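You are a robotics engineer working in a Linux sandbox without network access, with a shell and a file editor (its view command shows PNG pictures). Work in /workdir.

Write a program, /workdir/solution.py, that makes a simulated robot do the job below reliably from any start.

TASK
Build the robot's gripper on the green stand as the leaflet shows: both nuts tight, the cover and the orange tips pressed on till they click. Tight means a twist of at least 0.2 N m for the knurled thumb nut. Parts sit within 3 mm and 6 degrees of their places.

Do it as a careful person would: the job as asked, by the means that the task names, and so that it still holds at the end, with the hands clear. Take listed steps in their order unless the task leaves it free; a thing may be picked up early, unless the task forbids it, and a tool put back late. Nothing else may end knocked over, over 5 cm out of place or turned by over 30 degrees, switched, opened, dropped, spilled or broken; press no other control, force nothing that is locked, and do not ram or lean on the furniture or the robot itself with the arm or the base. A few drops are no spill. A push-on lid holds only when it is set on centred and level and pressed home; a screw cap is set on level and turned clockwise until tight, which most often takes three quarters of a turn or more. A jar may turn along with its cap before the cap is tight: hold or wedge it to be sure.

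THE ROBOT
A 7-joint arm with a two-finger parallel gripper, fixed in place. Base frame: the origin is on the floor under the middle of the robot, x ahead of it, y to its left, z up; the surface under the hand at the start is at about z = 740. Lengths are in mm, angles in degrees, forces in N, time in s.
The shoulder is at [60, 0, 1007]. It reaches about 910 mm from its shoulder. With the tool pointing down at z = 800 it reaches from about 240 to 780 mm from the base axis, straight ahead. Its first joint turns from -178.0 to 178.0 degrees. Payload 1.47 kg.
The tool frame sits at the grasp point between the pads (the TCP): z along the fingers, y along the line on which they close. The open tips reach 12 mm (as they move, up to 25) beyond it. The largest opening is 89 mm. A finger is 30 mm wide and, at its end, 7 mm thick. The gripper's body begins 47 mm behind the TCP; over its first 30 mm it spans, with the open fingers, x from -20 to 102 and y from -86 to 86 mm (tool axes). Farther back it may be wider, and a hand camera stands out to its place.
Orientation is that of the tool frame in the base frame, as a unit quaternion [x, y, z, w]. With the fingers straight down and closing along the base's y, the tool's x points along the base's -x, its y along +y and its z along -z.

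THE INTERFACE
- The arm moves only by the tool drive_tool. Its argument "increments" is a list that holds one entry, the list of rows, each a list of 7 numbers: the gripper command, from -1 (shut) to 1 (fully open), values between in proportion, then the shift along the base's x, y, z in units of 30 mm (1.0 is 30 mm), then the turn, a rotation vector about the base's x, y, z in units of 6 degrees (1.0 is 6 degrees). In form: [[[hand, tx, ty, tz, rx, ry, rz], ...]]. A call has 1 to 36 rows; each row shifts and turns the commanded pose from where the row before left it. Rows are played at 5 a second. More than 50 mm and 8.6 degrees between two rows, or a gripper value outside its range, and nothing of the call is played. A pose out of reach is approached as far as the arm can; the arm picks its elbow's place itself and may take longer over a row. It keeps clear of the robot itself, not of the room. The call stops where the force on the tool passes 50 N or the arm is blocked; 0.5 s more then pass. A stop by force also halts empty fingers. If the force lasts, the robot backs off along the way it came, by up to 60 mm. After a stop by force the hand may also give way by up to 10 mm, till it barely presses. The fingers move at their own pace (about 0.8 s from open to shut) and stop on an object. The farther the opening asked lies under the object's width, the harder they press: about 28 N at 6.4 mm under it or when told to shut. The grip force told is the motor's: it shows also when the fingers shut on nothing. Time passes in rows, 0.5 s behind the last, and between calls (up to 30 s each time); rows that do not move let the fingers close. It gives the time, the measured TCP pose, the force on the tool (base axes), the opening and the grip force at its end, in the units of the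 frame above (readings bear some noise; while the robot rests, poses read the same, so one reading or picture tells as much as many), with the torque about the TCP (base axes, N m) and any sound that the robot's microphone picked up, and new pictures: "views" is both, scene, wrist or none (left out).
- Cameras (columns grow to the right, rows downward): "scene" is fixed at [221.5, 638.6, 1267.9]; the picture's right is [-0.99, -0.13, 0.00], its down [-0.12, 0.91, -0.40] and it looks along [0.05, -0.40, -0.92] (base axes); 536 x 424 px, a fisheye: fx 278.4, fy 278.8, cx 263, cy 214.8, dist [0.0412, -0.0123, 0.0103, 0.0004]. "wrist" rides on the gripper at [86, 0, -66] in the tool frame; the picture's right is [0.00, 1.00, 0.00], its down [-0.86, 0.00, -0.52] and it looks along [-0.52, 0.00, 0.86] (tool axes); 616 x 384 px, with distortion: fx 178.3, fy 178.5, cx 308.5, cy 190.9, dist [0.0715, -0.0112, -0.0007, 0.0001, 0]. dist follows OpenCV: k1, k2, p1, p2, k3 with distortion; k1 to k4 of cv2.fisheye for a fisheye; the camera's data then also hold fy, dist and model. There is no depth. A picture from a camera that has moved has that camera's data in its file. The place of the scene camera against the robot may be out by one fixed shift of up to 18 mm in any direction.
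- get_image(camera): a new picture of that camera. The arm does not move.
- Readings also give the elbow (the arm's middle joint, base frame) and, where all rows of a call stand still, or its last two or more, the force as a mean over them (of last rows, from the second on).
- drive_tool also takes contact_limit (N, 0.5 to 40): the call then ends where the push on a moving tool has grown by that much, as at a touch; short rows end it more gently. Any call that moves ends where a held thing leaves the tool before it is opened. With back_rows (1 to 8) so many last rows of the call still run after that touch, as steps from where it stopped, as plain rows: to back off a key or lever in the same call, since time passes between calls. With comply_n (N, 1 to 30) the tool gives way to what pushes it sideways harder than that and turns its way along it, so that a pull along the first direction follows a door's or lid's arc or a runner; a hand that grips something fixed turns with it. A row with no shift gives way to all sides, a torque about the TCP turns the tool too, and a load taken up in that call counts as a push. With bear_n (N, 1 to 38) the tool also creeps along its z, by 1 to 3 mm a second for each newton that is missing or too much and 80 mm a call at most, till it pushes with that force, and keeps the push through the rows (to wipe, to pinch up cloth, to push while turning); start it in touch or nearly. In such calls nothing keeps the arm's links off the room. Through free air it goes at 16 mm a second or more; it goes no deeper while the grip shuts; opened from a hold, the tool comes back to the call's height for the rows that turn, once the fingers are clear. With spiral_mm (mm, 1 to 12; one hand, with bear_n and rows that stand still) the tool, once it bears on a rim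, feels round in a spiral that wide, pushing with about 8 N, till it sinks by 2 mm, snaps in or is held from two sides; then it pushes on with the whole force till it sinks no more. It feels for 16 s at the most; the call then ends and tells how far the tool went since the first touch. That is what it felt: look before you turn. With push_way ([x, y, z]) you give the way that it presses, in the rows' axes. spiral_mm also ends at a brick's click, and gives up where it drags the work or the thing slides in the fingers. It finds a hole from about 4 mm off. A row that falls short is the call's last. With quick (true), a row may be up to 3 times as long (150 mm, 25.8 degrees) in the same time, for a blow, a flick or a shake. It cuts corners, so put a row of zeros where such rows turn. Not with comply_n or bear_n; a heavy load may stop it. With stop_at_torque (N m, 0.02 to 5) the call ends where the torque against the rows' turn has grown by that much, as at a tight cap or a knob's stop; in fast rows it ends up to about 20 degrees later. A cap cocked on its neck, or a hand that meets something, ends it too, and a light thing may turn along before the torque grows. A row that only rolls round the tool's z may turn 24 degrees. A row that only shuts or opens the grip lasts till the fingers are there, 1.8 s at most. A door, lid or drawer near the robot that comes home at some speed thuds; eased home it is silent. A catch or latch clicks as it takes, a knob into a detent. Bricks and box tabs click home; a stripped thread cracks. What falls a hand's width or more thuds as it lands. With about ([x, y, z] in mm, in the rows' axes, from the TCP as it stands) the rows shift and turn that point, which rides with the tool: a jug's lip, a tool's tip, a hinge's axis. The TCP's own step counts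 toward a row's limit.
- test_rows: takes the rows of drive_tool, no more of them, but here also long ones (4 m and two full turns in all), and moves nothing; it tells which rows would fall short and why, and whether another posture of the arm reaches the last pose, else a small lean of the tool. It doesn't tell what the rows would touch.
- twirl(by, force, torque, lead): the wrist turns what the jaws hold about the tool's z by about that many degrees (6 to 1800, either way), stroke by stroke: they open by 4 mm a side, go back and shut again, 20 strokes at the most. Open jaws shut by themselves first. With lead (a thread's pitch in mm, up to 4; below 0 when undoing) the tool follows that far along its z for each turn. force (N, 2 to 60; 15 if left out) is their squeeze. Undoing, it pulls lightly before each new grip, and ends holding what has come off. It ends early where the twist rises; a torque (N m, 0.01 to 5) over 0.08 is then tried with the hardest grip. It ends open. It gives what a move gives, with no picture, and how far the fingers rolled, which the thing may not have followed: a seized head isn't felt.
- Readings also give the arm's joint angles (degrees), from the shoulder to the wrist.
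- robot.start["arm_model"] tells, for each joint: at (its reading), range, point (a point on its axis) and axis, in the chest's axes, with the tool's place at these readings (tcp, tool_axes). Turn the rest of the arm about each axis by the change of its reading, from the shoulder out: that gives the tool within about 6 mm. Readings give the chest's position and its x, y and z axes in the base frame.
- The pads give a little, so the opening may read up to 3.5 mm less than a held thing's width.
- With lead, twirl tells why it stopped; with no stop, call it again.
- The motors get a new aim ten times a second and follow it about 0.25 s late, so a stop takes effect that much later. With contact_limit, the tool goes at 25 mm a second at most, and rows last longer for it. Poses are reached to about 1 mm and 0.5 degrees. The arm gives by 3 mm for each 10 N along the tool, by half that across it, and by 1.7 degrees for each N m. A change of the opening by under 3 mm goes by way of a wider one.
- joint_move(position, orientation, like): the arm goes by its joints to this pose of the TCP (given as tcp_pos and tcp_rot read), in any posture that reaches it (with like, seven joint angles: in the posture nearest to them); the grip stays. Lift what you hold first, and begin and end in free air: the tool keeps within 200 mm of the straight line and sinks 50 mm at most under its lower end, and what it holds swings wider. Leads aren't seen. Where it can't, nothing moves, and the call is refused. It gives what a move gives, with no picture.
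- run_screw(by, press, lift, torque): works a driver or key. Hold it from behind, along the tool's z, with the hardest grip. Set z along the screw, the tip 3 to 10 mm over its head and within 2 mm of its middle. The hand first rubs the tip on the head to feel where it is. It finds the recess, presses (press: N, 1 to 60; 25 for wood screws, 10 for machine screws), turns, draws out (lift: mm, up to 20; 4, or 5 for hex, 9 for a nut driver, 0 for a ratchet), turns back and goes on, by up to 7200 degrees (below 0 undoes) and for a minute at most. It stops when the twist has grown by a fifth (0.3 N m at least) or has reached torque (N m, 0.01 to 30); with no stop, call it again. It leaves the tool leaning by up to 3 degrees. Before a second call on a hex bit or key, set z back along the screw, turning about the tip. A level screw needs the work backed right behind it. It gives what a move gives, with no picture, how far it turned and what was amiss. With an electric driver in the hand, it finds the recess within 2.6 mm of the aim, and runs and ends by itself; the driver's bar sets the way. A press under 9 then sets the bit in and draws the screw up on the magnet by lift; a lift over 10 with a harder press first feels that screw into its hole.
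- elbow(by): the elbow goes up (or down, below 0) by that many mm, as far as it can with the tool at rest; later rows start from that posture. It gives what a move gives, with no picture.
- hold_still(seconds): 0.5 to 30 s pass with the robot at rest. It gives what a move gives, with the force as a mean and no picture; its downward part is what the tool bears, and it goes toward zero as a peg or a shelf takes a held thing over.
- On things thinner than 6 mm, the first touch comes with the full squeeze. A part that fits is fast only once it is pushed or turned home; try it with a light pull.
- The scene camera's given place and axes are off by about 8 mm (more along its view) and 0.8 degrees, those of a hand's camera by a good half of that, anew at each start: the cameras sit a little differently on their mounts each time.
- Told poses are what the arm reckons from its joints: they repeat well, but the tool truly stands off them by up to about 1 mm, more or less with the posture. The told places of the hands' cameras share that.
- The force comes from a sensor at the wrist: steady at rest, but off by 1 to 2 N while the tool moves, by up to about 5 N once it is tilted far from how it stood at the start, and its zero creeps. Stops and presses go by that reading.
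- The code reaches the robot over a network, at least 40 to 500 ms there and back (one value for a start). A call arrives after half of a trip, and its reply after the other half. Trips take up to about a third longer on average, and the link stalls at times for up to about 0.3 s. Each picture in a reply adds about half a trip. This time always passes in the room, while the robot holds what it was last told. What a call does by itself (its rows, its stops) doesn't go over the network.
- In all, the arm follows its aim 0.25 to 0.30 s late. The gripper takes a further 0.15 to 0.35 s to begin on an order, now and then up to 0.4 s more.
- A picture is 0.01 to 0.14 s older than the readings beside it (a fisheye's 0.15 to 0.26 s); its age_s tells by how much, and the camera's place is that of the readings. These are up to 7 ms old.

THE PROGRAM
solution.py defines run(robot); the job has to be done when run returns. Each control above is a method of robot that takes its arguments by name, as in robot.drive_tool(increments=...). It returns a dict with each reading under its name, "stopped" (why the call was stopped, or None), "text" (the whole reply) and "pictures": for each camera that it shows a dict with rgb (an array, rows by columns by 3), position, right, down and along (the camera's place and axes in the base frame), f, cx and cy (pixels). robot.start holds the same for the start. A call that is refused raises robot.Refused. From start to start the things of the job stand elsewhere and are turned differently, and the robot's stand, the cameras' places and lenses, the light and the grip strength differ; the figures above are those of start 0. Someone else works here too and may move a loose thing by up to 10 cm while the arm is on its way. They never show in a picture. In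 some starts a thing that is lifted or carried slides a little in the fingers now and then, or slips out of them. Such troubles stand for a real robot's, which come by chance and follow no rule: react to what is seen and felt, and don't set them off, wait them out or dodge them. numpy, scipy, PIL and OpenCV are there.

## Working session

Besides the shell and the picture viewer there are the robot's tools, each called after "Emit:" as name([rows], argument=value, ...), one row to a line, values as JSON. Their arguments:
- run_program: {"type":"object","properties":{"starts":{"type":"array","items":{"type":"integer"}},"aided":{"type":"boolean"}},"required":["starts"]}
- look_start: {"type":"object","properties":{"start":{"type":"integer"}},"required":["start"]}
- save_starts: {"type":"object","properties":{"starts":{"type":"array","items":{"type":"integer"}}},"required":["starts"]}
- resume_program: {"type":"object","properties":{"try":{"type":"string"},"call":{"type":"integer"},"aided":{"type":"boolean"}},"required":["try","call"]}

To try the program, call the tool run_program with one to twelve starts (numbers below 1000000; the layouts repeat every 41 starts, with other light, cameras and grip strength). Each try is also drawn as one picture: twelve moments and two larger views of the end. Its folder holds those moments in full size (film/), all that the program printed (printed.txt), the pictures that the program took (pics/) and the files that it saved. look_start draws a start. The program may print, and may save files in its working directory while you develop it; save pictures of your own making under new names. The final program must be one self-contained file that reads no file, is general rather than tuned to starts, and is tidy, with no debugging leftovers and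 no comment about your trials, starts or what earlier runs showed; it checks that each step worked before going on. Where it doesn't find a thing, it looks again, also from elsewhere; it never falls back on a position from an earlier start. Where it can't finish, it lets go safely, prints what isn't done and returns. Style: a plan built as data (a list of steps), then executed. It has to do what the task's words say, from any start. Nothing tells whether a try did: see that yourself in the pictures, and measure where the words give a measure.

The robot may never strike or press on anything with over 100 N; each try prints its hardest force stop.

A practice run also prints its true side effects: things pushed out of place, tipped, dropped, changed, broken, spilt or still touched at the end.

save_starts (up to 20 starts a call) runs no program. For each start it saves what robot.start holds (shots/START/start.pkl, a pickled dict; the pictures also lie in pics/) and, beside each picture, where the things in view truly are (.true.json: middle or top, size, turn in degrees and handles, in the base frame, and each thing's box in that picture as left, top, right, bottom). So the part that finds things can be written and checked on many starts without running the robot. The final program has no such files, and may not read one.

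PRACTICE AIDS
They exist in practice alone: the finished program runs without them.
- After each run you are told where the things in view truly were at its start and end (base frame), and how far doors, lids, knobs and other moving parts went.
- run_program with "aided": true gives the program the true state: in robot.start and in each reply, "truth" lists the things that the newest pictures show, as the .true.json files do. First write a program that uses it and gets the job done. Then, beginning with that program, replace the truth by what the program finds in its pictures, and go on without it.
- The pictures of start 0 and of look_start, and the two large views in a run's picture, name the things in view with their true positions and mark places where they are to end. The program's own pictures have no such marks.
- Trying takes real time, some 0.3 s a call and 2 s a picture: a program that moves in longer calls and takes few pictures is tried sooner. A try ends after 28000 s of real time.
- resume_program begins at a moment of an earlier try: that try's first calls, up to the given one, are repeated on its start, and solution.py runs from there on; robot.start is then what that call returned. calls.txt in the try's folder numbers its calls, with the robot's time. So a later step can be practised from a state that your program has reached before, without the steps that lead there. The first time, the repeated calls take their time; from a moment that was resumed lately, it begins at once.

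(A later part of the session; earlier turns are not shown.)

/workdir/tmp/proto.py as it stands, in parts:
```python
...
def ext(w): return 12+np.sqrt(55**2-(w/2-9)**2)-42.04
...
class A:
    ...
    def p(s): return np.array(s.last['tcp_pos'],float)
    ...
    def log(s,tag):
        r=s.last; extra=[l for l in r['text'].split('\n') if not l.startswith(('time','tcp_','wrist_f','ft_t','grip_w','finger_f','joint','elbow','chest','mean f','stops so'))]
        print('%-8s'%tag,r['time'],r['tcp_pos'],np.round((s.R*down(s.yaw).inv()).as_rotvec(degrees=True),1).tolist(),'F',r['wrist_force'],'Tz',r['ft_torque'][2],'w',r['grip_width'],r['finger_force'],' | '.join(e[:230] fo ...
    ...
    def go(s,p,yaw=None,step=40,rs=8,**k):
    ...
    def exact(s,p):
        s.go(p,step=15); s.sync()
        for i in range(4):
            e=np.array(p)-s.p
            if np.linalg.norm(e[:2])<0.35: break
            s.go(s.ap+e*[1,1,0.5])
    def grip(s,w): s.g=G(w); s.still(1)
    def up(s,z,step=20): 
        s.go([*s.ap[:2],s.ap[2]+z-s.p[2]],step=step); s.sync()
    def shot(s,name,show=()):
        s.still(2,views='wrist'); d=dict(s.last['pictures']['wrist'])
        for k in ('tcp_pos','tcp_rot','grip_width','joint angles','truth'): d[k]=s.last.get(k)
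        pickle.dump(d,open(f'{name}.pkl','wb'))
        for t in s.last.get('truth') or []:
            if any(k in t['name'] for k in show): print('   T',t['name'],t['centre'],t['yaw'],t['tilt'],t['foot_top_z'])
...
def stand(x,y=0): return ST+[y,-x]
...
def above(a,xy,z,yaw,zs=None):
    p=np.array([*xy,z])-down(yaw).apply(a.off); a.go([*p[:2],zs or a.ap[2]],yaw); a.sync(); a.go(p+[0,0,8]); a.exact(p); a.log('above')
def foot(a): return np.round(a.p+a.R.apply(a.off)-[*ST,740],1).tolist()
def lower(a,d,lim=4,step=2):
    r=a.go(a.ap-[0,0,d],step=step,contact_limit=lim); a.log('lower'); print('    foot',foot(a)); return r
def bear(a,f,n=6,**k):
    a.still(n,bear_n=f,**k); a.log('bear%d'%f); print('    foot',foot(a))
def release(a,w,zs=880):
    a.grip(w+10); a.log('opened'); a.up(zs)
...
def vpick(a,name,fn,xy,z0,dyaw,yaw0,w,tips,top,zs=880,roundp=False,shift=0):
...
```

Emit:
run_program(starts=[24], aided=true)

```text
start 24: the program ran to its end; ended at 504 s after 149 calls; force stops 0; side effects: none; picture: runs/012_start24/film.png
truly, at the start (base frame, mm): brass centring ring middle [520.0, 317.0, 754.0], turned 45.0 degrees; steel dowel pin middle [465.0, 247.0, 762.0], turned 35.0 degrees; steel dowel pin middle [492.0, 208.0, 762.0], turned 35.0 degrees; black gripper housing middle [381.0, 232.0, 764.0], turned -90.0 degrees; brass pinion middle [397.0, 54.0, 747.0], turned 66.0 degrees; toothed steel jaw middle [399.0, -44.0, 762.0], turned 80.0 degrees; aluminium gripper finger middle [333.0, -298.0, 771.0], turned -79.0 degrees; toothed steel jaw middle [553.0, -146.0, 762.0], turned 14.0 degrees; aluminium gripper finger middle [623.0, -300.0, 771.0], turned -57.0 degrees; blue gripper cover middle [440.0, -278.0, 756.0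], turned -91.0 degrees; knurled thumb nut middle [360.0, 99.0, 758.0], turned -8.0 degrees; orange grip tip middle [468.0, -176.0, 751.0], turned 179.0 degrees; knurled thumb nut middle [333.0, -63.0, 758.0], turned -130.0 degrees; orange grip tip middle [373.0, -175.0, 751.0], turned -32.0 degrees; cover rest middle [440.0, -278.0, 746.0], turned -91.0 degrees; gripper leaflet middle [733.0, 13.0, 873.0], turned -91.0 degrees
truly, at the end (base frame, mm): black gripper housing middle [489.0, 19.0, 793.0], turned -91.0 degrees; brass pinion middle [397.0, 54.0, 747.0], turned 66.0 degrees; toothed steel jaw middle [399.0, -44.0, 762.0], turned 80.0 degrees; aluminium gripper finger middle [333.0, -298.0, 771.0], turned -79.0 degrees; toothed steel jaw middle [553.0, -146.0, 762.0], turned 14.0 degrees; aluminium gripper finger middle [623.0, -300.0, 771.0], turned -57.0 degrees; blue gripper cover middle [440.0, -278.0, 756.0], turned -91.0 degrees; knurled thumb nut middle [489.0, 104.0, 798.0], turned 91.0 degrees; orange grip tip middle [468.0, -176.0, 751.0], turned 179.0 degrees; knurled thumb nut middle [489.0, -66.0, 798.0], turned -31.0 degrees; orange grip tip middle [373.0, -175.0, 751.0], turned -32.0 degrees; gripper leaflet middle [733.0, 13.0, 873.0], turned -91.0 degrees; cover rest middle [440.0, -278.0, 746.0], turned -91.0 degrees; dowel block middle [479.0, 228.0, 748.0], turned -55.0 degrees; bare collet chuck middle [459.0, -431.0, 789.0], turned -97.0 degrees; bare collet chuck middle [559.0, -481.0, 789.0], turned -81.0 degrees
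led thumb nut [333.0, -63.0, 758.0] -130.0 0 [740.0, 776.0]
twirl    310.6 [488.8, 105.0, 834.1] [1.2, -0.0, -5.3] F [-0.5, 0.5, 0.5] Tz -0.01 w 38.8 0.0 fingers rolled: 1.0 | strokes: 2 | stopped: the twist at the wrist rose to the torque asked for
[0.6, 87.7, 41.9]
   T knurled thumb nut [489.0, 104.0, 798.0] 91.0 0 [780.0, 816.0]
   T knurled thumb nut [333.0, -63.0, 758.0] -130.0 0 [740.0, 776.0]
  seen [ 332.5  -63.9  740.  -130. ] [333. -63.] -130.0
at       321.8 [332.3, -64.1, 791.9] [0.1, 0.0, 0.1] F [-0.4, 0.3, 0.4] Tz 0.0 w 45.6 0.1 
gripped  324.2 [332.3, -64.1, 792.1] [0.1, 0.0, 0.1] F [-0.4, 0.5, 1.2] Tz 0.0 w 25.1 27.9 
  off [0.2, 0.0, 52.1]
lifted   325.4 [332.1, -63.5, 812.6] [0.1, 0.0, 0.1] F [-0.3, 0.4, -0.8] Tz -0.01 w 25.1 27.9 
above    332.1 [488.1, -66.4, 843.5] [0.1, 0.2, 0.1] F [-0.7, 0.3, 0.1] Tz -0.01 w 25.1 27.3 
lower    333.5 [488.9, -66.8, 840.3] [0.1, 0.1, 0.1] F [2.6, 1.1, -0.2] Tz -0.01 w 25.1 27.2 stopped in row 4: the force on the tool changed by as much as was asked; the commanded pose now lies on the row's line, as far along as the tool got
    foot [0.6, -85.0, 48.2]
bear4    335.3 [488.9, -66.8, 840.3] [0.1, 0.1, 0.1] F [1.3, 1.1, 4.6] Tz -0.03 w 25.1 28.0 
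    foot [0.6, -85.0, 48.2]
twirl    400.2 [488.6, -66.0, 837.4] [-1.1, -0.4, 109.9] F [-0.1, 0.5, 0.7] Tz 0.0 w 38.8 0.0 fingers rolled: 1150.0 | strokes: 7
[1.1, -84.8, 45.3]
   T knurled thumb nut [489.0, 104.0, 798.0] 91.0 0 [780.0, 816.0]
   T knurled thumb nut [489.0, -66.0, 801.0] -109.0 0 [783.0, 819.0]
twirl    462.5 [488.7, -65.9, 834.5] [-1.0, -0.4, 9.4] F [1.0, 0.5, 1.8] Tz -0.02 w 38.8 0.1 fingers rolled: 890.0 | strokes: 6
[0.7, -85.3, 42.4]
   T knurled thumb nut [489.0, 104.0, 798.0] 91.0 0 [780.0, 816.0]
   T knurled thumb nut [489.0, -66.0, 798.0] 81.0 0 [780.0, 816.0]
twirl    488.6 [488.5, -65.4, 834.7] [-0.8, 0.9, 120.3] F [-0.5, 0.2, 0.7] Tz 0.0 w 38.8 0.1 fingers rolled: 119.0 | strokes: 3 | stopped: the twist at the wrist rose to the torque asked for
[0.6, -84.9, 42.6]
   T knurled thumb nut [489.0, 104.0, 798.0] 91.0 0 [780.0, 816.0]
   T knurled thumb nut [489.0, -66.0, 798.0] -29.0 0 [780.0, 816.0]
twirl    501.7 [488.9, -65.7, 834.9] [-1.0, -0.2, -3.9] F [-0.2, 0.3, 0.8] Tz 0.0 w 38.8 0.0 fingers rolled: 1.0 | strokes: 2 | stopped: the twist at the wrist rose to the torque asked for
[0.9, -85.2, 42.8]
   T knurled thumb nut [489.0, 104.0, 798.0] 91.0 0 [780.0, 816.0]
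   T knurled thumb nut [489.0, -66.0, 798.0] -31.0 0 [780.0, 816.0]
```

```bash
cd /workdir; cut -c1-260 runs/012_start24/printed.txt | sed -n 18,75p; tail -3 runs/012_start24/calls.txt
```

```text
opened   49.9 [489.2, -17.6, 814.3] [0.2, 0.0, -0.2] F [-0.2, -0.1, 0.4] Tz 0.0 w 22.0 0.1 
  seen [519.5 316.3 740.   45. ] [520. 317.] 45.0
at       62.8 [518.9, 316.6, 782.2] [0.0, 0.0, -0.2] F [-0.1, 0.4, 0.3] Tz -0.01 w 48.0 0.1 
gripped  65.7 [519.0, 316.6, 782.1] [0.0, 0.0, -0.2] F [-0.4, 0.4, 0.2] Tz -0.01 w 27.9 28.1 
  off [0.5, 0.0, 42.1]
lifted   66.9 [519.0, 315.8, 801.5] [0.0, 0.0, -0.2] F [0.1, 0.4, -0.9] Tz -0.01 w 27.9 27.6 
above    75.7 [488.4, 17.7, 815.7] [0.2, 0.0, -0.2] F [-0.1, 0.3, -0.4] Tz 0.0 w 27.9 27.4 
lower    78.5 [488.7, 18.0, 797.9] [0.2, 0.0, -0.2] F [0.1, 0.4, 0.8] Tz 0.0 w 27.9 27.8 stopped in row 11: the force on the tool changed by as much as was asked; the commanded pose now lies on the row's line, as far along as the tool got
    foot [0.4, 0.1, 15.8]
bear6    80.3 [488.9, 18.0, 797.9] [0.2, 0.0, -0.2] F [0.1, 0.9, 4.7] Tz -0.01 w 27.9 27.9 
    foot [0.6, 0.1, 15.8]
opened   81.9 [488.7, 17.9, 797.8] [0.2, 0.0, -0.2] F [-0.2, 0.2, 0.2] Tz 0.0 w 38.4 0.1 
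  seen [380.6 231.3 740.  -90.1] [381. 232.] -90.0
at       93.7 [381.0, 232.1, 776.5] [0.1, -0.1, -0.2] F [-0.3, 0.4, -0.1] Tz 0.0 w 76.3 0.1 
gripped  96.4 [381.1, 231.9, 776.6] [0.1, -0.1, -0.2] F [-0.5, -0.1, -0.1] Tz 0.03 w 56.1 27.4 
  off [-0.7, 0.0, 36.6]
lifted   97.5 [380.6, 232.4, 797.1] [0.1, -0.1, -0.2] F [-0.2, 0.3, -5.5] Tz 0.0 w 56.1 27.3 
above    106.0 [488.0, 19.5, 829.6] [0.1, -0.1, -0.3] F [-0.2, 0.1, -5.2] Tz 0.0 w 56.1 28.3 
lower    109.5 [488.5, 19.3, 806.5] [0.1, -0.1, -0.3] F [0.2, 0.5, -5.3] Tz 0.01 w 56.1 28.3 stopped in row 14: the force on the tool changed by as much as was asked; the commanded pose now lies on the row's line, as far along as the tool got
    foot [0.3, 0.2, 29.9]
bear6    111.3 [488.6, 19.1, 806.5] [0.2, -0.1, -0.3] F [-1.0, 0.7, 3.2] Tz -0.07 w 56.1 27.6 
    foot [0.4, 0.1, 29.9]
opened   113.3 [488.4, 19.2, 806.5] [0.1, -0.2, -0.3] F [-0.5, 0.2, 0.1] Tz 0.0 w 65.7 0.0 
   T black gripper housing [488.0, 19.0, 794.0] -90.0 0 [770.0, 817.0]
  seen [360.1  98.4 740.   -8. ] [360.  99.] -8.0
at       125.6 [360.0, 98.7, 792.3] [0.0, -0.1, -0.1] F [-0.2, 0.1, -0.1] Tz 0.0 w 45.6 0.2 
gripped  128.0 [360.0, 98.7, 792.2] [0.0, -0.1, -0.1] F [-0.2, 0.4, -0.1] Tz 0.0 w 25.7 27.3 
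  off [-0.0, 0.0, 52.2]
lifted   129.1 [360.1, 98.7, 812.0] [0.0, 0.0, -0.1] F [-0.3, 0.5, -1.1] Tz 0.0 w 25.7 28.3 
above    138.4 [487.8, 104.0, 844.3] [0.2, 0.0, -0.3] F [-0.6, 0.5, -0.7] Tz -0.01 w 25.7 27.9 
lower    139.7 [488.8, 103.8, 840.3] [0.2, 0.0, -0.3] F [0.2, 0.2, -0.2] Tz -0.02 w 25.7 28.1 stopped in row 4: the force on the tool changed by as much as was asked; the commanded pose now lies on the row's line, as far along as the tool got
    foot [0.5, 85.4, 48.1]
bear4    141.5 [488.7, 103.8, 840.3] [0.2, 0.0, -0.3] F [2.0, 1.4, 1.7] Tz -0.02 w 25.7 28.0 
    foot [0.4, 85.4, 48.1]
twirl    208.7 [489.0, 103.3, 836.6] [0.4, -0.6, 89.8] F [-0.6, 0.4, 0.0] Tz 0.0 w 38.8 0.1 fingers rolled: 1170.0 | strokes: 7
[0.9, 85.5, 44.4]
   T knurled thumb nut [489.0, 104.0, 801.0] -3.0 0 [783.0, 819.0]
   T knurled thumb nut [333.0, -63.0, 758.0] -130.0 0 [740.0, 776.0]
twirl    273.1 [489.3, 103.4, 834.6] [1.4, -0.1, -0.6] F [-0.3, 0.2, 0.0] Tz -0.01 w 38.8 0.1 fingers rolled: 900.0 | strokes: 6
[1.2, 86.2, 42.4]
   T knurled thumb nut [489.0, 104.0, 798.0] 179.0 0 [780.0, 816.0]
   T knurled thumb nut [333.0, -63.0, 758.0] -130.0 0 [740.0, 776.0]
twirl    297.5 [488.8, 103.9, 834.5] [0.9, -1.0, 94.1] F [-0.5, 0.4, 0.5] Tz -0.01 w 38.8 0.1 fingers rolled: 84.0 | strokes: 3 | stopped: the twist at the wrist rose to the torque asked for
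[0.6, 86.6, 42.3]
   T knurled thumb nut [489.0, 104.0, 798.0] 93.0 0 [780.0, 816.0]
   T knurled thumb nut [333.0, -63.0, 758.0] -130.0 0 [740.0, 776.0]
twirl    310.6 [488.8, 105.0, 834.1] [1.2, -0.0, -5.3] F [-0.5, 0.5, 0.5] Tz -0.01 w 38.8 0.0 fingers rolled: 1.0 | strokes: 2 | stopped: the twist at the wrist rose to the torque asked for
[0.6, 87.7, 41.9]
   T knurled thumb nut [489.0, 104.0, 798.0] 91.0 0 [780.0, 816.0]
   T knurled thumb nut [333.0, -63.0, 758.0] -130.0 0 [740.0, 776.0]
  seen [ 332.5  -63.9  740.  -130. ] [333. -63.] -130.0
at       321.8 [332.3, -64.1, 791.9] [0.1, 0.0, 0.1] F [-0.4, 0.3, 0.4] Tz 0.0 w 45.6 0.1 
gripped  324.2 [332.3, -64.1, 792.1] [0.1, 0.0, 0.1] F [-0.4, 0.5, 1.2] Tz 0.0 w 25.1 27.9 
  off [0.2, 0.0, 52.1]
lifted   325.4 [332.1, -63.5, 812.6] [0.1, 0.0, 0.1] F [-0.3, 0.4, -0.8] Tz -0.01 w 25.1 27.9 
above    332.1 [488.1, -66.4, 843.5] [0.1, 0.2, 0.1] F [-0.7, 0.3, 0.1] Tz -0.01 w 25.1 27.3 
lower    333.5 [488.9, -66.8, 840.3] [0.1, 0.1, 0.1] F [2.6, 1.1, -0.2] Tz -0.01 w 25.1 27.2 stopped in row 4: the force on the tool changed by as much as was asked; the commanded pose now lies on the row's line, as far along as the tool got
    foot [0.6, -85.0, 48.2]
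147 501.7 s twirl
148 502.7 s drive_tool
149 503.9 s drive_tool
```

View /workdir/runs/012_start24/film.png

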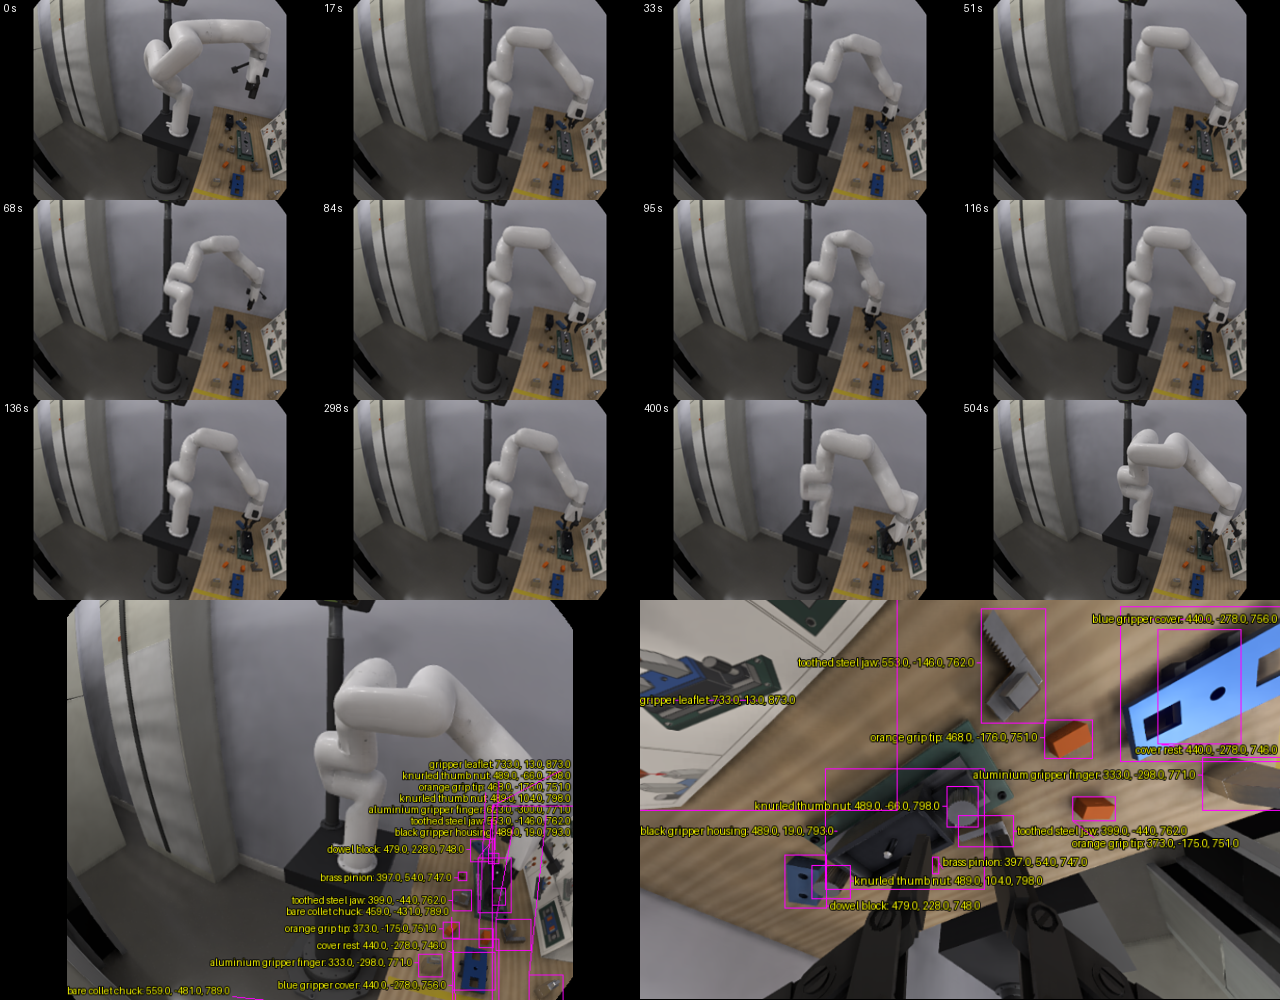

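```bash
cd /workdir; cat > tmp/run_c.py <<'EOF'
def push(a,xy,ztop,yaw,fmax=35,name=''):
    a.grip(0); e=ext(0); a.go([*xy,a.ap[2]],yaw); a.go([*xy,ztop+e+6]); a.exact([*xy,ztop+e+4]); a.go(a.ap-[0,0,12],step=2,contact_limit=3); a.log('touch')
    for i in range(16):
        a.go(a.ap-[0,0,1.2]); a.log('push'); print('     tipz',round(a.p[2]-e-740,1))
        if a.last['wrist_force'][2]>fmax or a.last['stopped']: break
    a.up(a.p[2]+30); a.grip(60); a.shot('p%d'%a.n,[name]); a.n+=1
def run(robot):
    a=A(robot); a.log('start')
    a.go([400,50,900],-180)
    vpick(a,'pinion',M.m_pinion,(396.8,53.5),740,0,-180,20,2.5,13,roundp=True)
    above(a,stand(0),740+80,-180); a.shot('pi0',['pinion']); lower(a,28); bear(a,4); release(a,20); a.shot('pi1',['pinion'])
    vpick(a,'jaw',M.m_jaw,(395.9,-63.3),740,180,-100,20,22,44,shift=-19)
    above(a,stand(36),740+75,-90); a.shot('j0',['jaw','pinion']); lower(a,24); bear(a,6); release(a,20,900); a.shot('j1',['jaw','pinion'])
    vpick(a,'jaw',M.m_jaw,(533.9,-150.6),740,180,-166,20,22,44,shift=-19,zs=900)
    above(a,stand(-36),740+75,-270); a.shot('j2',['jaw','pinion']); lower(a,24); bear(a,6); release(a,20,900); a.shot('j3',['jaw','pinion'])
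    vpick(a,'gripper cover',M.m_cover,(439.85,-278.9),752,0,-90,56,1.5,8,zs=900)
    above(a,stand(0),740+103,-90); a.shot('c0',['cover']); lower(a,36); bear(a,6); release(a,56,900); a.shot('c1',['jaw','gripper cover'])
    push(a,stand(0),740+82,-90,name='gripper cover')
EOF
cat tmp/proto.py tmp/run_c.py > solution.py
```

```text
(no output)
```

Emit:
resume_program(try="runs/012_start24", call=149, aided=true)

```text
start 24: the program ran to its end; ended at 654 s after 130 calls; force stops 0; side effects: none; picture: runs/013_start24/film.png
truly, at the start (base frame, mm): brass centring ring middle [520.0, 317.0, 754.0], turned 45.0 degrees; steel dowel pin middle [465.0, 247.0, 762.0], turned 35.0 degrees; steel dowel pin middle [492.0, 208.0, 762.0], turned 35.0 degrees; black gripper housing middle [381.0, 232.0, 764.0], turned -90.0 degrees; brass pinion middle [397.0, 54.0, 747.0], turned 66.0 degrees; toothed steel jaw middle [399.0, -44.0, 762.0], turned 80.0 degrees; aluminium gripper finger middle [333.0, -298.0, 771.0], turned -79.0 degrees; toothed steel jaw middle [553.0, -146.0, 762.0], turned 14.0 degrees; aluminium gripper finger middle [623.0, -300.0, 771.0], turned -57.0 degrees; blue gripper cover middle [440.0, -278.0, 756.0], turned -91.0 degrees; knurled thumb nut middle [360.0, 99.0, 758.0], turned -8.0 degrees; orange grip tip middle [468.0, -176.0, 751.0], turned 179.0 degrees; knurled thumb nut middle [333.0, -63.0, 758.0], turned -130.0 degrees; orange grip tip middle [373.0, -175.0, 751.0], turned -32.0 degrees; cover rest middle [440.0, -278.0, 746.0], turned -91.0 degrees; gripper leaflet middle [733.0, 13.0, 873.0], turned -91.0 degrees
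truly, at the end (base frame, mm): black gripper housing middle [489.0, 19.0, 793.0], turned -91.0 degrees; brass pinion middle [427.0, 47.0, 747.0], turned 58.0 degrees; toothed steel jaw middle [489.0, 2.0, 818.0], turned 90.0 degrees; aluminium gripper finger middle [333.0, -298.0, 771.0], turned -79.0 degrees; toothed steel jaw middle [489.0, 35.0, 818.0], turned -90.0 degrees; aluminium gripper finger middle [623.0, -300.0, 771.0], turned -57.0 degrees; blue gripper cover middle [489.0, 19.0, 814.0], turned -90.0 degrees; knurled thumb nut middle [489.0, 104.0, 798.0], turned 91.0 degrees; orange grip tip middle [468.0, -176.0, 751.0], turned 179.0 degrees; knurled thumb nut middle [489.0, -66.0, 798.0], turned -31.0 degrees; orange grip tip middle [373.0, -175.0, 751.0], turned -32.0 degrees; dowel block middle [479.0, 228.0, 748.0], turned -55.0 degrees; gripper leaflet middle [733.0, 13.0, 873.0], turned -91.0 degrees; cover rest middle [440.0, -278.0, 746.0], turned -91.0 degrees
]
   T cover rest [440.0, -278.0, 746.0] -91.0 0 [740.0, 752.0]
lower    625.5 [489.1, 18.4, 832.9] [-0.2, 0.1, -0.2] F [1.7, -0.1, -1.7] Tz 0.0 w 56.1 27.5 heard: snap | stopped in row 18: the force on the tool changed by as much as was asked; the commanded pose now lies on the row's line, as far along as the tool got
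    foot [0.8, -0.0, 70.3]
bear6    627.3 [489.1, 18.4, 832.8] [-0.2, 0.1, -0.2] F [-2.1, -1.3, 5.1] Tz 0.0 w 56.1 28.1 
    foot [0.8, -0.0, 70.2]
opened   628.9 [489.1, 18.4, 832.8] [-0.2, 0.1, -0.2] F [-0.2, 0.1, 0.8] Tz 0.0 w 65.7 0.1 
   T toothed steel jaw [489.0, 2.0, 818.0] 90.0 0 [796.0, 839.0]
   T toothed steel jaw [489.0, 35.0, 818.0] -90.0 0 [796.0, 839.0]
   T blue gripper cover [489.0, 19.0, 814.0] -90.0 0 [810.0, 818.0]
touch    640.5 [488.2, 18.4, 842.3] [-0.2, 0.1, -0.2] F [-0.7, -0.1, 1.4] Tz 0.0 w 0.0 22.8 stopped in row 6: the force on the tool changed by as much as was asked; the commanded pose now lies on the row's line, as far along as the tool got
push     641.3 [488.3, 18.4, 842.3] [-0.2, 0.1, -0.2] F [-0.9, -0.3, 3.2] Tz 0.01 w 0.0 22.1 
     tipz 78.1
push     642.0 [488.3, 18.4, 842.3] [-0.2, 0.1, -0.2] F [-1.8, -0.6, 5.6] Tz 0.01 w 0.0 21.9 
     tipz 78.1
push     642.8 [488.4, 18.4, 842.3] [-0.1, 0.1, -0.2] F [-2.9, -1.0, 8.0] Tz 0.01 w 0.0 22.3 
     tipz 78.1
push     643.6 [488.4, 18.4, 842.2] [-0.1, 0.1, -0.2] F [-4.8, -2.0, 12.5] Tz 0.0 w 0.0 21.9 
     tipz 78.0
push     644.4 [488.4, 18.4, 842.2] [-0.1, 0.1, -0.2] F [-5.5, -2.2, 14.7] Tz -0.01 w 0.0 21.6 
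     tipz 78.0
push     645.2 [488.4, 18.4, 842.2] [-0.1, 0.1, -0.2] F [-6.5, -2.7, 17.3] Tz 0.01 w 0.0 22.0 
     tipz 78.0
push     646.0 [488.5, 18.4, 842.2] [-0.1, 0.1, -0.2] F [-7.3, -3.1, 19.4] Tz 0.01 w 0.0 22.0 
     tipz 78.0
push     646.8 [488.5, 18.3, 842.2] [-0.1, 0.1, -0.2] F [-8.3, -3.8, 21.6] Tz 0.0 w 0.0 21.9 
     tipz 78.0
push     647.6 [488.5, 18.3, 842.2] [-0.1, 0.1, -0.2] F [-10.3, -4.4, 26.3] Tz 0.0 w 0.0 21.9 
     tipz 78.0
push     648.4 [488.5, 18.3, 842.2] [-0.2, 0.1, -0.2] F [-10.5, -6.2, 28.4] Tz 0.05 w 0.0 21.7 
     tipz 78.0
push     649.1 [488.6, 18.3, 842.2] [-0.2, 0.1, -0.2] F [-11.2, -6.6, 30.7] Tz 0.04 w 0.0 22.0 
     tipz 78.0
push     649.9 [488.6, 18.3, 842.2] [-0.2, 0.1, -0.2] F [-12.4, -7.1, 32.9] Tz 0.05 w 0.0 21.8 
     tipz 78.0
push     650.7 [488.6, 18.3, 842.2] [-0.2, 0.1, -0.2] F [-13.2, -7.6, 35.3] Tz 0.05 w 0.0 21.9 
     tipz 78.0
   T blue gripper cover [489.0, 19.0, 814.0] -90.0 0 [810.0, 818.0]
```

```bash
cd /workdir; cut -c1-230 runs/013_start24/printed.txt
```

```text
start    503.9 [488.4, -65.8, 879.9] [-0.1, -0.3, 0.0] F [-0.3, 0.2, 0.2] Tz 0.0 w 38.8 0.1 
  seen [396.6  53.5 740.   66. ] [397.  54.] 66.0
at       515.5 [395.8, 53.7, 767.2] [0.1, 0.2, -0.3] F [-0.1, 0.1, 0.6] Tz 0.0 w 40.0 0.1 
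gripped  517.9 [395.8, 53.7, 767.1] [0.1, 0.2, -0.3] F [0.0, 0.1, 0.7] Tz 0.0 w 20.1 28.0 
  off [0.9, 0.0, 27.1]
lifted   519.1 [395.7, 54.2, 788.0] [-0.0, 0.2, -0.3] F [-0.2, 0.2, 0.5] Tz 0.0 w 20.1 27.8 
above    527.0 [487.8, 18.1, 846.9] [0.1, 0.2, -0.3] F [-0.6, 0.5, 0.4] Tz 0.0 w 0.0 22.5 
   T brass pinion [427.0, 47.0, 747.0] 58.0 0 [740.0, 753.0]
lower    529.6 [487.6, 18.3, 841.2] [0.1, 0.2, -0.3] F [-0.9, -0.1, 1.2] Tz 0.0 w 0.0 22.4 stopped in row 5: the force on the tool changed by as much as was asked; the commanded pose now lies on the row's line, as far along as the
    foot [0.1, -0.1, 74.1]
bear4    531.4 [487.8, 18.2, 841.2] [0.1, 0.2, -0.3] F [-1.6, -0.3, 3.2] Tz 0.0 w 0.0 22.0 
    foot [0.3, -0.2, 74.1]
opened   532.8 [487.5, 18.3, 839.9] [0.1, 0.2, -0.3] F [-0.1, 0.5, 0.7] Tz 0.0 w 30.1 0.1 
   T brass pinion [427.0, 47.0, 747.0] 58.0 0 [740.0, 753.0]
  seen [395.5 -63.1 740.   79.8] [395.70068462 -62.71134731] 80.0
at       545.9 [395.6, -63.6, 786.5] [0.0, 0.0, -0.3] F [-0.5, 0.5, 0.8] Tz 0.0 w 40.0 0.1 
gripped  548.3 [395.6, -63.6, 786.6] [0.0, 0.0, -0.3] F [0.0, 0.3, 1.1] Tz 0.01 w 20.1 27.3 
  off [0.5, 0.0, 46.6]
lifted   549.5 [394.9, -63.1, 806.8] [0.0, 0.0, -0.3] F [-0.1, 0.4, -1.8] Tz 0.0 w 20.1 27.5 
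above    555.2 [488.5, -18.2, 861.7] [-0.2, -0.1, -0.4] F [-0.2, 0.2, -1.6] Tz 0.0 w 20.1 28.0 
   T brass pinion [427.0, 47.0, 747.0] 58.0 0 [740.0, 753.0]
   T toothed steel jaw [489.0, 2.0, 837.0] 90.0 0 [815.0, 859.0]
   T toothed steel jaw [553.0, -146.0, 762.0] 14.0 0 [740.0, 783.0]
lower    559.0 [488.1, -17.6, 842.7] [-0.2, -0.1, -0.4] F [0.1, 0.3, -1.6] Tz 0.0 w 20.1 28.1 stopped in row 11: the force on the tool changed by as much as was asked; the commanded pose now lies on the row's line, as far along as
    foot [-0.1, -35.7, 56.1]
bear6    560.8 [488.5, -17.7, 842.6] [-0.2, -0.1, -0.4] F [0.0, 0.3, 3.7] Tz 0.0 w 20.1 28.0 
    foot [0.3, -35.8, 56.0]
opened   562.4 [488.4, -17.7, 842.8] [-0.2, -0.1, -0.4] F [0.1, 0.4, 0.5] Tz 0.0 w 29.4 0.0 
   T brass pinion [427.0, 47.0, 747.0] 58.0 0 [740.0, 753.0]
   T toothed steel jaw [489.0, 2.0, 818.0] 90.0 0 [796.0, 839.0]
   T toothed steel jaw [553.0, -146.0, 762.0] 14.0 0 [740.0, 783.0]
  seen [ 533.9 -150.4  740.    13.3] [ 534.5643812  -150.59651602] 14.0
at       573.3 [534.0, -150.7, 787.0] [0.1, 0.4, -0.4] F [0.0, 0.0, 0.6] Tz 0.0 w 39.7 0.1 
gripped  575.7 [534.0, -150.6, 787.0] [0.1, 0.4, -0.4] F [-0.1, 0.3, 1.0] Tz 0.0 w 20.1 28.2 
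  off [0.2, 0.0, 47.0]
lifted   576.9 [533.3, -150.3, 807.3] [-0.1, 0.5, -0.4] F [0.0, 0.2, -1.8] Tz 0.0 w 20.1 27.8 
above    584.9 [488.3, 54.4, 861.4] [0.2, 0.0, -0.2] F [0.1, 0.2, -1.8] Tz 0.0 w 20.1 28.0 
   T brass pinion [427.0, 47.0, 747.0] 58.0 0 [740.0, 753.0]
   T toothed steel jaw [489.0, 2.0, 818.0] 90.0 0 [796.0, 839.0]
   T toothed steel jaw [488.0, 35.0, 836.0] -90.0 0 [814.0, 858.0]
lower    588.8 [488.6, 54.5, 843.3] [0.1, -0.1, -0.2] F [0.8, 0.0, -2.1] Tz -0.01 w 20.1 27.9 stopped in row 11: the force on the tool changed by as much as was asked; the commanded pose now lies on the row's line, as far along as
    foot [0.4, 35.9, 56.3]
bear6    590.6 [489.0, 54.4, 843.1] [0.2, -0.1, -0.2] F [0.8, 1.2, 5.4] Tz 0.04 w 20.1 27.8 
    foot [0.8, 35.9, 56.1]
opened   592.2 [489.4, 54.5, 843.2] [0.1, -0.1, -0.2] F [0.0, -0.1, 0.4] Tz 0.0 w 29.4 0.0 
   T brass pinion [427.0, 47.0, 747.0] 58.0 0 [740.0, 753.0]
   T toothed steel jaw [489.0, 2.0, 818.0] 90.0 0 [796.0, 839.0]
   T toothed steel jaw [490.0, 35.0, 818.0] -90.0 0 [796.0, 839.0]
  seen [ 439.7 -278.7  752.   -90.8] [ 440. -278.] -91.0
at       607.3 [439.8, -278.6, 774.5] [-0.3, 0.2, -0.3] F [-0.1, -0.2, 0.6] Tz 0.0 w 76.3 0.1 
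gripped  610.2 [440.0, -278.7, 774.6] [-0.2, 0.1, -0.3] F [-0.2, -0.2, 0.6] Tz 0.0 w 56.1 27.8 
  off [0.1, 0.0, 22.6]
lifted   611.4 [439.6, -278.8, 795.6] [-0.2, 0.1, -0.3] F [0.0, -0.2, -0.7] Tz 0.0 w 56.1 28.0 
above    620.3 [488.4, 18.1, 865.5] [-0.2, -0.2, -0.3] F [0.0, 0.1, -0.6] Tz 0.0 w 56.1 27.6 
   T blue gripper cover [489.0, 18.0, 847.0] -90.0 0 [842.0, 851.0]
   T cover rest [440.0, -278.0, 746.0] -91.0 0 [740.0, 752.0]
lower    625.5 [489.1, 18.4, 832.9] [-0.2, 0.1, -0.2] F [1.7, -0.1, -1.7] Tz 0.0 w 56.1 27.5 heard: snap | stopped in row 18: the force on the tool changed by as much as was asked; the commanded pose now lies on the row's line, as
    foot [0.8, -0.0, 70.3]
bear6    627.3 [489.1, 18.4, 832.8] [-0.2, 0.1, -0.2] F [-2.1, -1.3, 5.1] Tz 0.0 w 56.1 28.1 
    foot [0.8, -0.0, 70.2]
opened   628.9 [489.1, 18.4, 832.8] [-0.2, 0.1, -0.2] F [-0.2, 0.1, 0.8] Tz 0.0 w 65.7 0.1 
   T toothed steel jaw [489.0, 2.0, 818.0] 90.0 0 [796.0, 839.0]
   T toothed steel jaw [489.0, 35.0, 818.0] -90.0 0 [796.0, 839.0]
   T blue gripper cover [489.0, 19.0, 814.0] -90.0 0 [810.0, 818.0]
touch    640.5 [488.2, 18.4, 842.3] [-0.2, 0.1, -0.2] F [-0.7, -0.1, 1.4] Tz 0.0 w 0.0 22.8 stopped in row 6: the force on the tool changed by as much as was asked; the commanded pose now lies on the row's line, as far along as th
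push     641.3 [488.3, 18.4, 842.3] [-0.2, 0.1, -0.2] F [-0.9, -0.3, 3.2] Tz 0.01 w 0.0 22.1 
     tipz 78.1
push     642.0 [488.3, 18.4, 842.3] [-0.2, 0.1, -0.2] F [-1.8, -0.6, 5.6] Tz 0.01 w 0.0 21.9 
     tipz 78.1
push     642.8 [488.4, 18.4, 842.3] [-0.1, 0.1, -0.2] F [-2.9, -1.0, 8.0] Tz 0.01 w 0.0 22.3 
     tipz 78.1
push     643.6 [488.4, 18.4, 842.2] [-0.1, 0.1, -0.2] F [-4.8, -2.0, 12.5] Tz 0.0 w 0.0 21.9 
     tipz 78.0
push     644.4 [488.4, 18.4, 842.2] [-0.1, 0.1, -0.2] F [-5.5, -2.2, 14.7] Tz -0.01 w 0.0 21.6 
     tipz 78.0
push     645.2 [488.4, 18.4, 842.2] [-0.1, 0.1, -0.2] F [-6.5, -2.7, 17.3] Tz 0.01 w 0.0 22.0 
     tipz 78.0
push     646.0 [488.5, 18.4, 842.2] [-0.1, 0.1, -0.2] F [-7.3, -3.1, 19.4] Tz 0.01 w 0.0 22.0 
     tipz 78.0
push     646.8 [488.5, 18.3, 842.2] [-0.1, 0.1, -0.2] F [-8.3, -3.8, 21.6] Tz 0.0 w 0.0 21.9 
     tipz 78.0
push     647.6 [488.5, 18.3, 842.2] [-0.1, 0.1, -0.2] F [-10.3, -4.4, 26.3] Tz 0.0 w 0.0 21.9 
     tipz 78.0
push     648.4 [488.5, 18.3, 842.2] [-0.2, 0.1, -0.2] F [-10.5, -6.2, 28.4] Tz 0.05 w 0.0 21.7 
     tipz 78.0
push     649.1 [488.6, 18.3, 842.2] [-0.2, 0.1, -0.2] F [-11.2, -6.6, 30.7] Tz 0.04 w 0.0 22.0 
     tipz 78.0
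push     649.9 [488.6, 18.3, 842.2] [-0.2, 0.1, -0.2] F [-12.4, -7.1, 32.9] Tz 0.05 w 0.0 21.8 
     tipz 78.0
push     650.7 [488.6, 18.3, 842.2] [-0.2, 0.1, -0.2] F [-13.2, -7.6, 35.3] Tz 0.05 w 0.0 21.9 
     tipz 78.0
   T blue gripper cover [489.0, 19.0, 814.0] -90.0 0 [810.0, 818.0]
```

```bash
cd /workdir; cat > tmp/run_d.py <<'EOF'
def push(a,xy,ztop,yaw,fmax=35,name=''):
    a.grip(0); e=ext(0); a.go([*xy,a.ap[2]],yaw); a.go([*xy,ztop+e+6]); a.exact([*xy,ztop+e+4]); a.go(a.ap-[0,0,12],step=2,contact_limit=3); a.log('touch')
    for i in range(8):
        a.go(a.ap-[0,0,2]); a.log('push'); print('     tipz',round(a.p[2]-e-740,1))
        if a.last['wrist_force'][2]>fmax or a.last['stopped']: break
    a.up(a.p[2]+30); a.grip(60); a.shot('p%d'%a.n,[name]); a.n+=1
_rows=A.rows
def rows(s,rs,**k):
    r=_rows(s,rs,**k)
    if r['stopped'] and 'contact_limit' not in k or 'heard' in r['text']: s.log('!!')
    return r
A.rows=rows
def run(robot):
    a=A(robot); a.log('start')
    a.go([400,50,900],-180); xy=(396.8,53.5)
    for i in range(3):
        vpick(a,'pinion',M.m_pinion,xy,740,0,-180,20,2.5,13,roundp=True)
        above(a,stand(0),740+80,-180); a.shot('pi0',['pinion'])
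        if a.last['grip_width']>10: break
        xy=[t for t in a.last['truth'] if 'pinion' in t['name']][0]['centre'][:2]
    lower(a,28); bear(a,4); release(a,20); a.shot('pi1',['pinion'])
    vpick(a,'jaw',M.m_jaw,(395.9,-63.3),740,180,-100,20,22,44,shift=-19)
    above(a,stand(36),740+75,-90); a.shot('j0',['jaw','pinion']); lower(a,24); bear(a,6); release(a,20,900); a.shot('j1',['jaw','pinion'])
    vpick(a,'jaw',M.m_jaw,(533.9,-150.6),740,180,-166,20,22,44,shift=-19,zs=900)
    above(a,stand(-36),740+75,-270); a.shot('j2',['jaw','pinion']); lower(a,24); bear(a,6); release(a,20,900); a.shot('j3',['jaw','pinion'])
    vpick(a,'gripper cover',M.m_cover,(439.85,-278.9),752,0,-90,56,1.5,8,zs=900)
    above(a,stand(0),740+103,-90); lower(a,28)
    for i in range(8):
        a.go(a.ap-[0,0,1]); a.log('down'); print(foot(a))
    release(a,56,900); a.shot('c1',['jaw','gripper cover'])
    vpick(a,'finger',M.m_finger,(332,-297.9),740,0,-80,30,22,62,zs=920)
    above(a,stand(-36),740+103,-90); a.shot('f0',['finger']); lower(a,30); bear(a,8); release(a,30,940); a.shot('f1',['finger','jaw'])
    vpick(a,'finger',M.m_finger,(623,-300.5),740,0,-60,30,22,62,zs=940)
    above(a,stand(36),740+103,-270); a.shot('f2',['finger']); lower(a,30); bear(a,8); release(a,30,940); a.shot('f3',['finger','jaw'])
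    vpick(a,'tip',M.m_tip,(467.8,-176),740,0,-180,30,6,22,zs=940)
    above(a,stand(-30),740+143,-90); a.shot('t0',['tip']); lower(a,12)
    for i in range(10):
        a.go(a.ap-[0,0,1]); a.log('down'); print(foot(a))
    release(a,30,940); a.shot('t1',['tip'])
    push(a,stand(-30),740+150,-90,name='tip')
    vpick(a,'tip',M.m_tip,(372.4,-175.1),740,180,-212,30,6,22,zs=940)
    above(a,stand(30),740+143,-90); a.shot('t2',['tip']); lower(a,24); bear(a,8); release(a,30,940); a.shot('t3',['tip'])
    a.go([*stand(0,-60),960],-180); a.shot('end',['tip','finger','jaw','gripper cover','pinion'])
EOF
cat tmp/proto.py tmp/run_d.py > solution.py
```

```text
(no output)
```

Emit:
resume_program(try="runs/012_start24", call=149, aided=true)

```text
start 24: the program ran to its end; ended at 792 s after 234 calls; force stops 0; side effects: none; picture: runs/014_start24/film.png
truly, at the start (base frame, mm): brass centring ring middle [520.0, 317.0, 754.0], turned 45.0 degrees; steel dowel pin middle [465.0, 247.0, 762.0], turned 35.0 degrees; steel dowel pin middle [492.0, 208.0, 762.0], turned 35.0 degrees; black gripper housing middle [381.0, 232.0, 764.0], turned -90.0 degrees; brass pinion middle [397.0, 54.0, 747.0], turned 66.0 degrees; toothed steel jaw middle [399.0, -44.0, 762.0], turned 80.0 degrees; aluminium gripper finger middle [333.0, -298.0, 771.0], turned -79.0 degrees; toothed steel jaw middle [553.0, -146.0, 762.0], turned 14.0 degrees; aluminium gripper finger middle [623.0, -300.0, 771.0], turned -57.0 degrees; blue gripper cover middle [440.0, -278.0, 756.0], turned -91.0 degrees; knurled thumb nut middle [360.0, 99.0, 758.0], turned -8.0 degrees; orange grip tip middle [468.0, -176.0, 751.0], turned 179.0 degrees; knurled thumb nut middle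 [333.0, -63.0, 758.0], turned -130.0 degrees; orange grip tip middle [373.0, -175.0, 751.0], turned -32.0 degrees; cover rest middle [440.0, -278.0, 746.0], turned -91.0 degrees; gripper leaflet middle [733.0, 13.0, 873.0], turned -91.0 degrees
truly, at the end (base frame, mm): black gripper housing middle [489.0, 19.0, 793.0], turned -91.0 degrees; brass pinion middle [489.0, 19.0, 803.0], turned 66.0 degrees; toothed steel jaw middle [489.0, 2.0, 818.0], turned 90.0 degrees; aluminium gripper finger middle [490.0, 54.0, 852.0], turned -90.0 degrees; toothed steel jaw middle [490.0, 35.0, 818.0], turned -90.0 degrees; aluminium gripper finger middle [489.0, -17.0, 852.0], turned 90.0 degrees; blue gripper cover middle [490.0, -275.0, 753.0], turned -86.0 degrees; knurled thumb nut middle [489.0, 104.0, 798.0], turned 91.0 degrees; orange grip tip middle [490.0, 48.0, 880.0], turned -90.0 degrees; knurled thumb nut middle [489.0, -66.0, 798.0], turned -31.0 degrees; orange grip tip middle [489.0, -12.0, 885.0], turned 90.0 degrees; dowel block middle [479.0, 228.0, 748.0], turned -55.0 degrees; gripper leaflet middle [733.0, 13.0, 873.0], turned -91.0 degrees; cover rest middle [444.0, -279.0, 746.0], turned -90.0 degrees
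[-1.3, -0.3, 9.1] Tz 0.0 w 0.0 22.3 
     tipz 152.9
!!       751.2 [488.6, 48.5, 915.7] [-0.2, -0.4, -0.2] F [-1.7, -0.5, 10.8] Tz 0.0 w 0.0 22.8 heard: snap
push     751.2 [488.6, 48.5, 915.7] [-0.2, -0.4, -0.2] F [-1.7, -0.5, 10.8] Tz 0.0 w 0.0 22.8 heard: snap
     tipz 151.5
push     752.0 [488.9, 48.6, 915.6] [-0.3, -0.5, -0.2] F [-2.4, -1.0, 14.4] Tz 0.0 w 0.0 23.1 
     tipz 151.4
push     752.8 [489.6, 49.0, 915.6] [-0.3, -0.5, -0.2] F [-3.7, -2.0, 18.2] Tz 0.0 w 0.0 23.4 
     tipz 151.4
push     753.6 [489.7, 48.9, 915.6] [-0.2, -0.6, -0.1] F [-4.1, -2.0, 21.8] Tz 0.0 w 0.0 23.2 
     tipz 151.4
   T orange grip tip [490.0, 48.0, 880.0] -90.0 0 [869.0, 891.0]
   T orange grip tip [373.0, -175.0, 751.0] -32.0 0 [740.0, 762.0]
  seen [ 372.7 -175.3  740.   -31.5] [ 373. -175.] -32.0
at       767.3 [372.7, -175.6, 770.8] [-0.2, 0.5, 0.2] F [-0.1, 0.6, 0.8] Tz -0.01 w 49.6 0.1 
gripped  770.2 [372.6, -175.6, 770.8] [-0.1, 0.4, 0.2] F [-0.2, 0.3, 1.2] Tz -0.01 w 30.1 28.3 
  off [0.1, 0.0, 30.8]
lifted   771.4 [372.6, -175.8, 791.0] [-0.1, 0.4, 0.1] F [0.0, 0.0, 0.9] Tz -0.01 w 30.1 27.9 
above    779.8 [488.4, -11.5, 913.6] [-0.1, -0.2, -0.0] F [-0.2, 0.0, 1.1] Tz 0.0 w 30.1 28.3 
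   T orange grip tip [490.0, 48.0, 880.0] -90.0 0 [869.0, 891.0]
   T orange grip tip [488.0, -11.0, 894.0] 90.0 0 [883.0, 905.0]
lower    782.3 [488.6, -11.6, 909.1] [-0.1, -0.1, -0.0] F [-0.3, 0.0, 0.1] Tz -0.01 w 30.1 28.2 stopped in row 5: the force on the tool changed by as much as was asked; the commanded pose now lies on the row's line, as far along as the tool got
    foot [0.4, -30.1, 138.3]
bear8    784.1 [488.9, -11.4, 905.3] [-0.1, -0.4, -0.0] F [-0.6, -0.2, 6.9] Tz 0.0 w 30.1 28.1 
    foot [0.8, -29.9, 134.5]
opened   785.7 [488.9, -11.4, 905.3] [0.0, -0.5, -0.0] F [0.0, 0.2, 1.0] Tz 0.0 w 39.7 0.1 
   T orange grip tip [490.0, 48.0, 880.0] -90.0 0 [869.0, 891.0]
   T orange grip tip [489.0, -12.0, 885.0] 90.0 1 [874.0, 897.0]
   T brass pinion [489.0, 19.0, 803.0] 66.0 0 [796.0, 809.0]
   T toothed steel jaw [489.0, 2.0, 818.0] 90.0 0 [796.0, 839.0]
   T aluminium gripper finger [490.0, 54.0, 852.0] -90.0 0 [821.0, 883.0]
   T toothed steel jaw [490.0, 35.0, 818.0] -90.0 0 [796.0, 839.0]
   T aluminium gripper finger [489.0, -17.0, 852.0] 90.0 0 [821.0, 883.0]
   T blue gripper cover [490.0, -275.0, 753.0] -86.0 19 [740.0, 766.0]
   T orange grip tip [490.0, 48.0, 880.0] -90.0 0 [869.0, 891.0]
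   T orange grip tip [489.0, -12.0, 885.0] 90.0 1 [874.0, 897.0]
```

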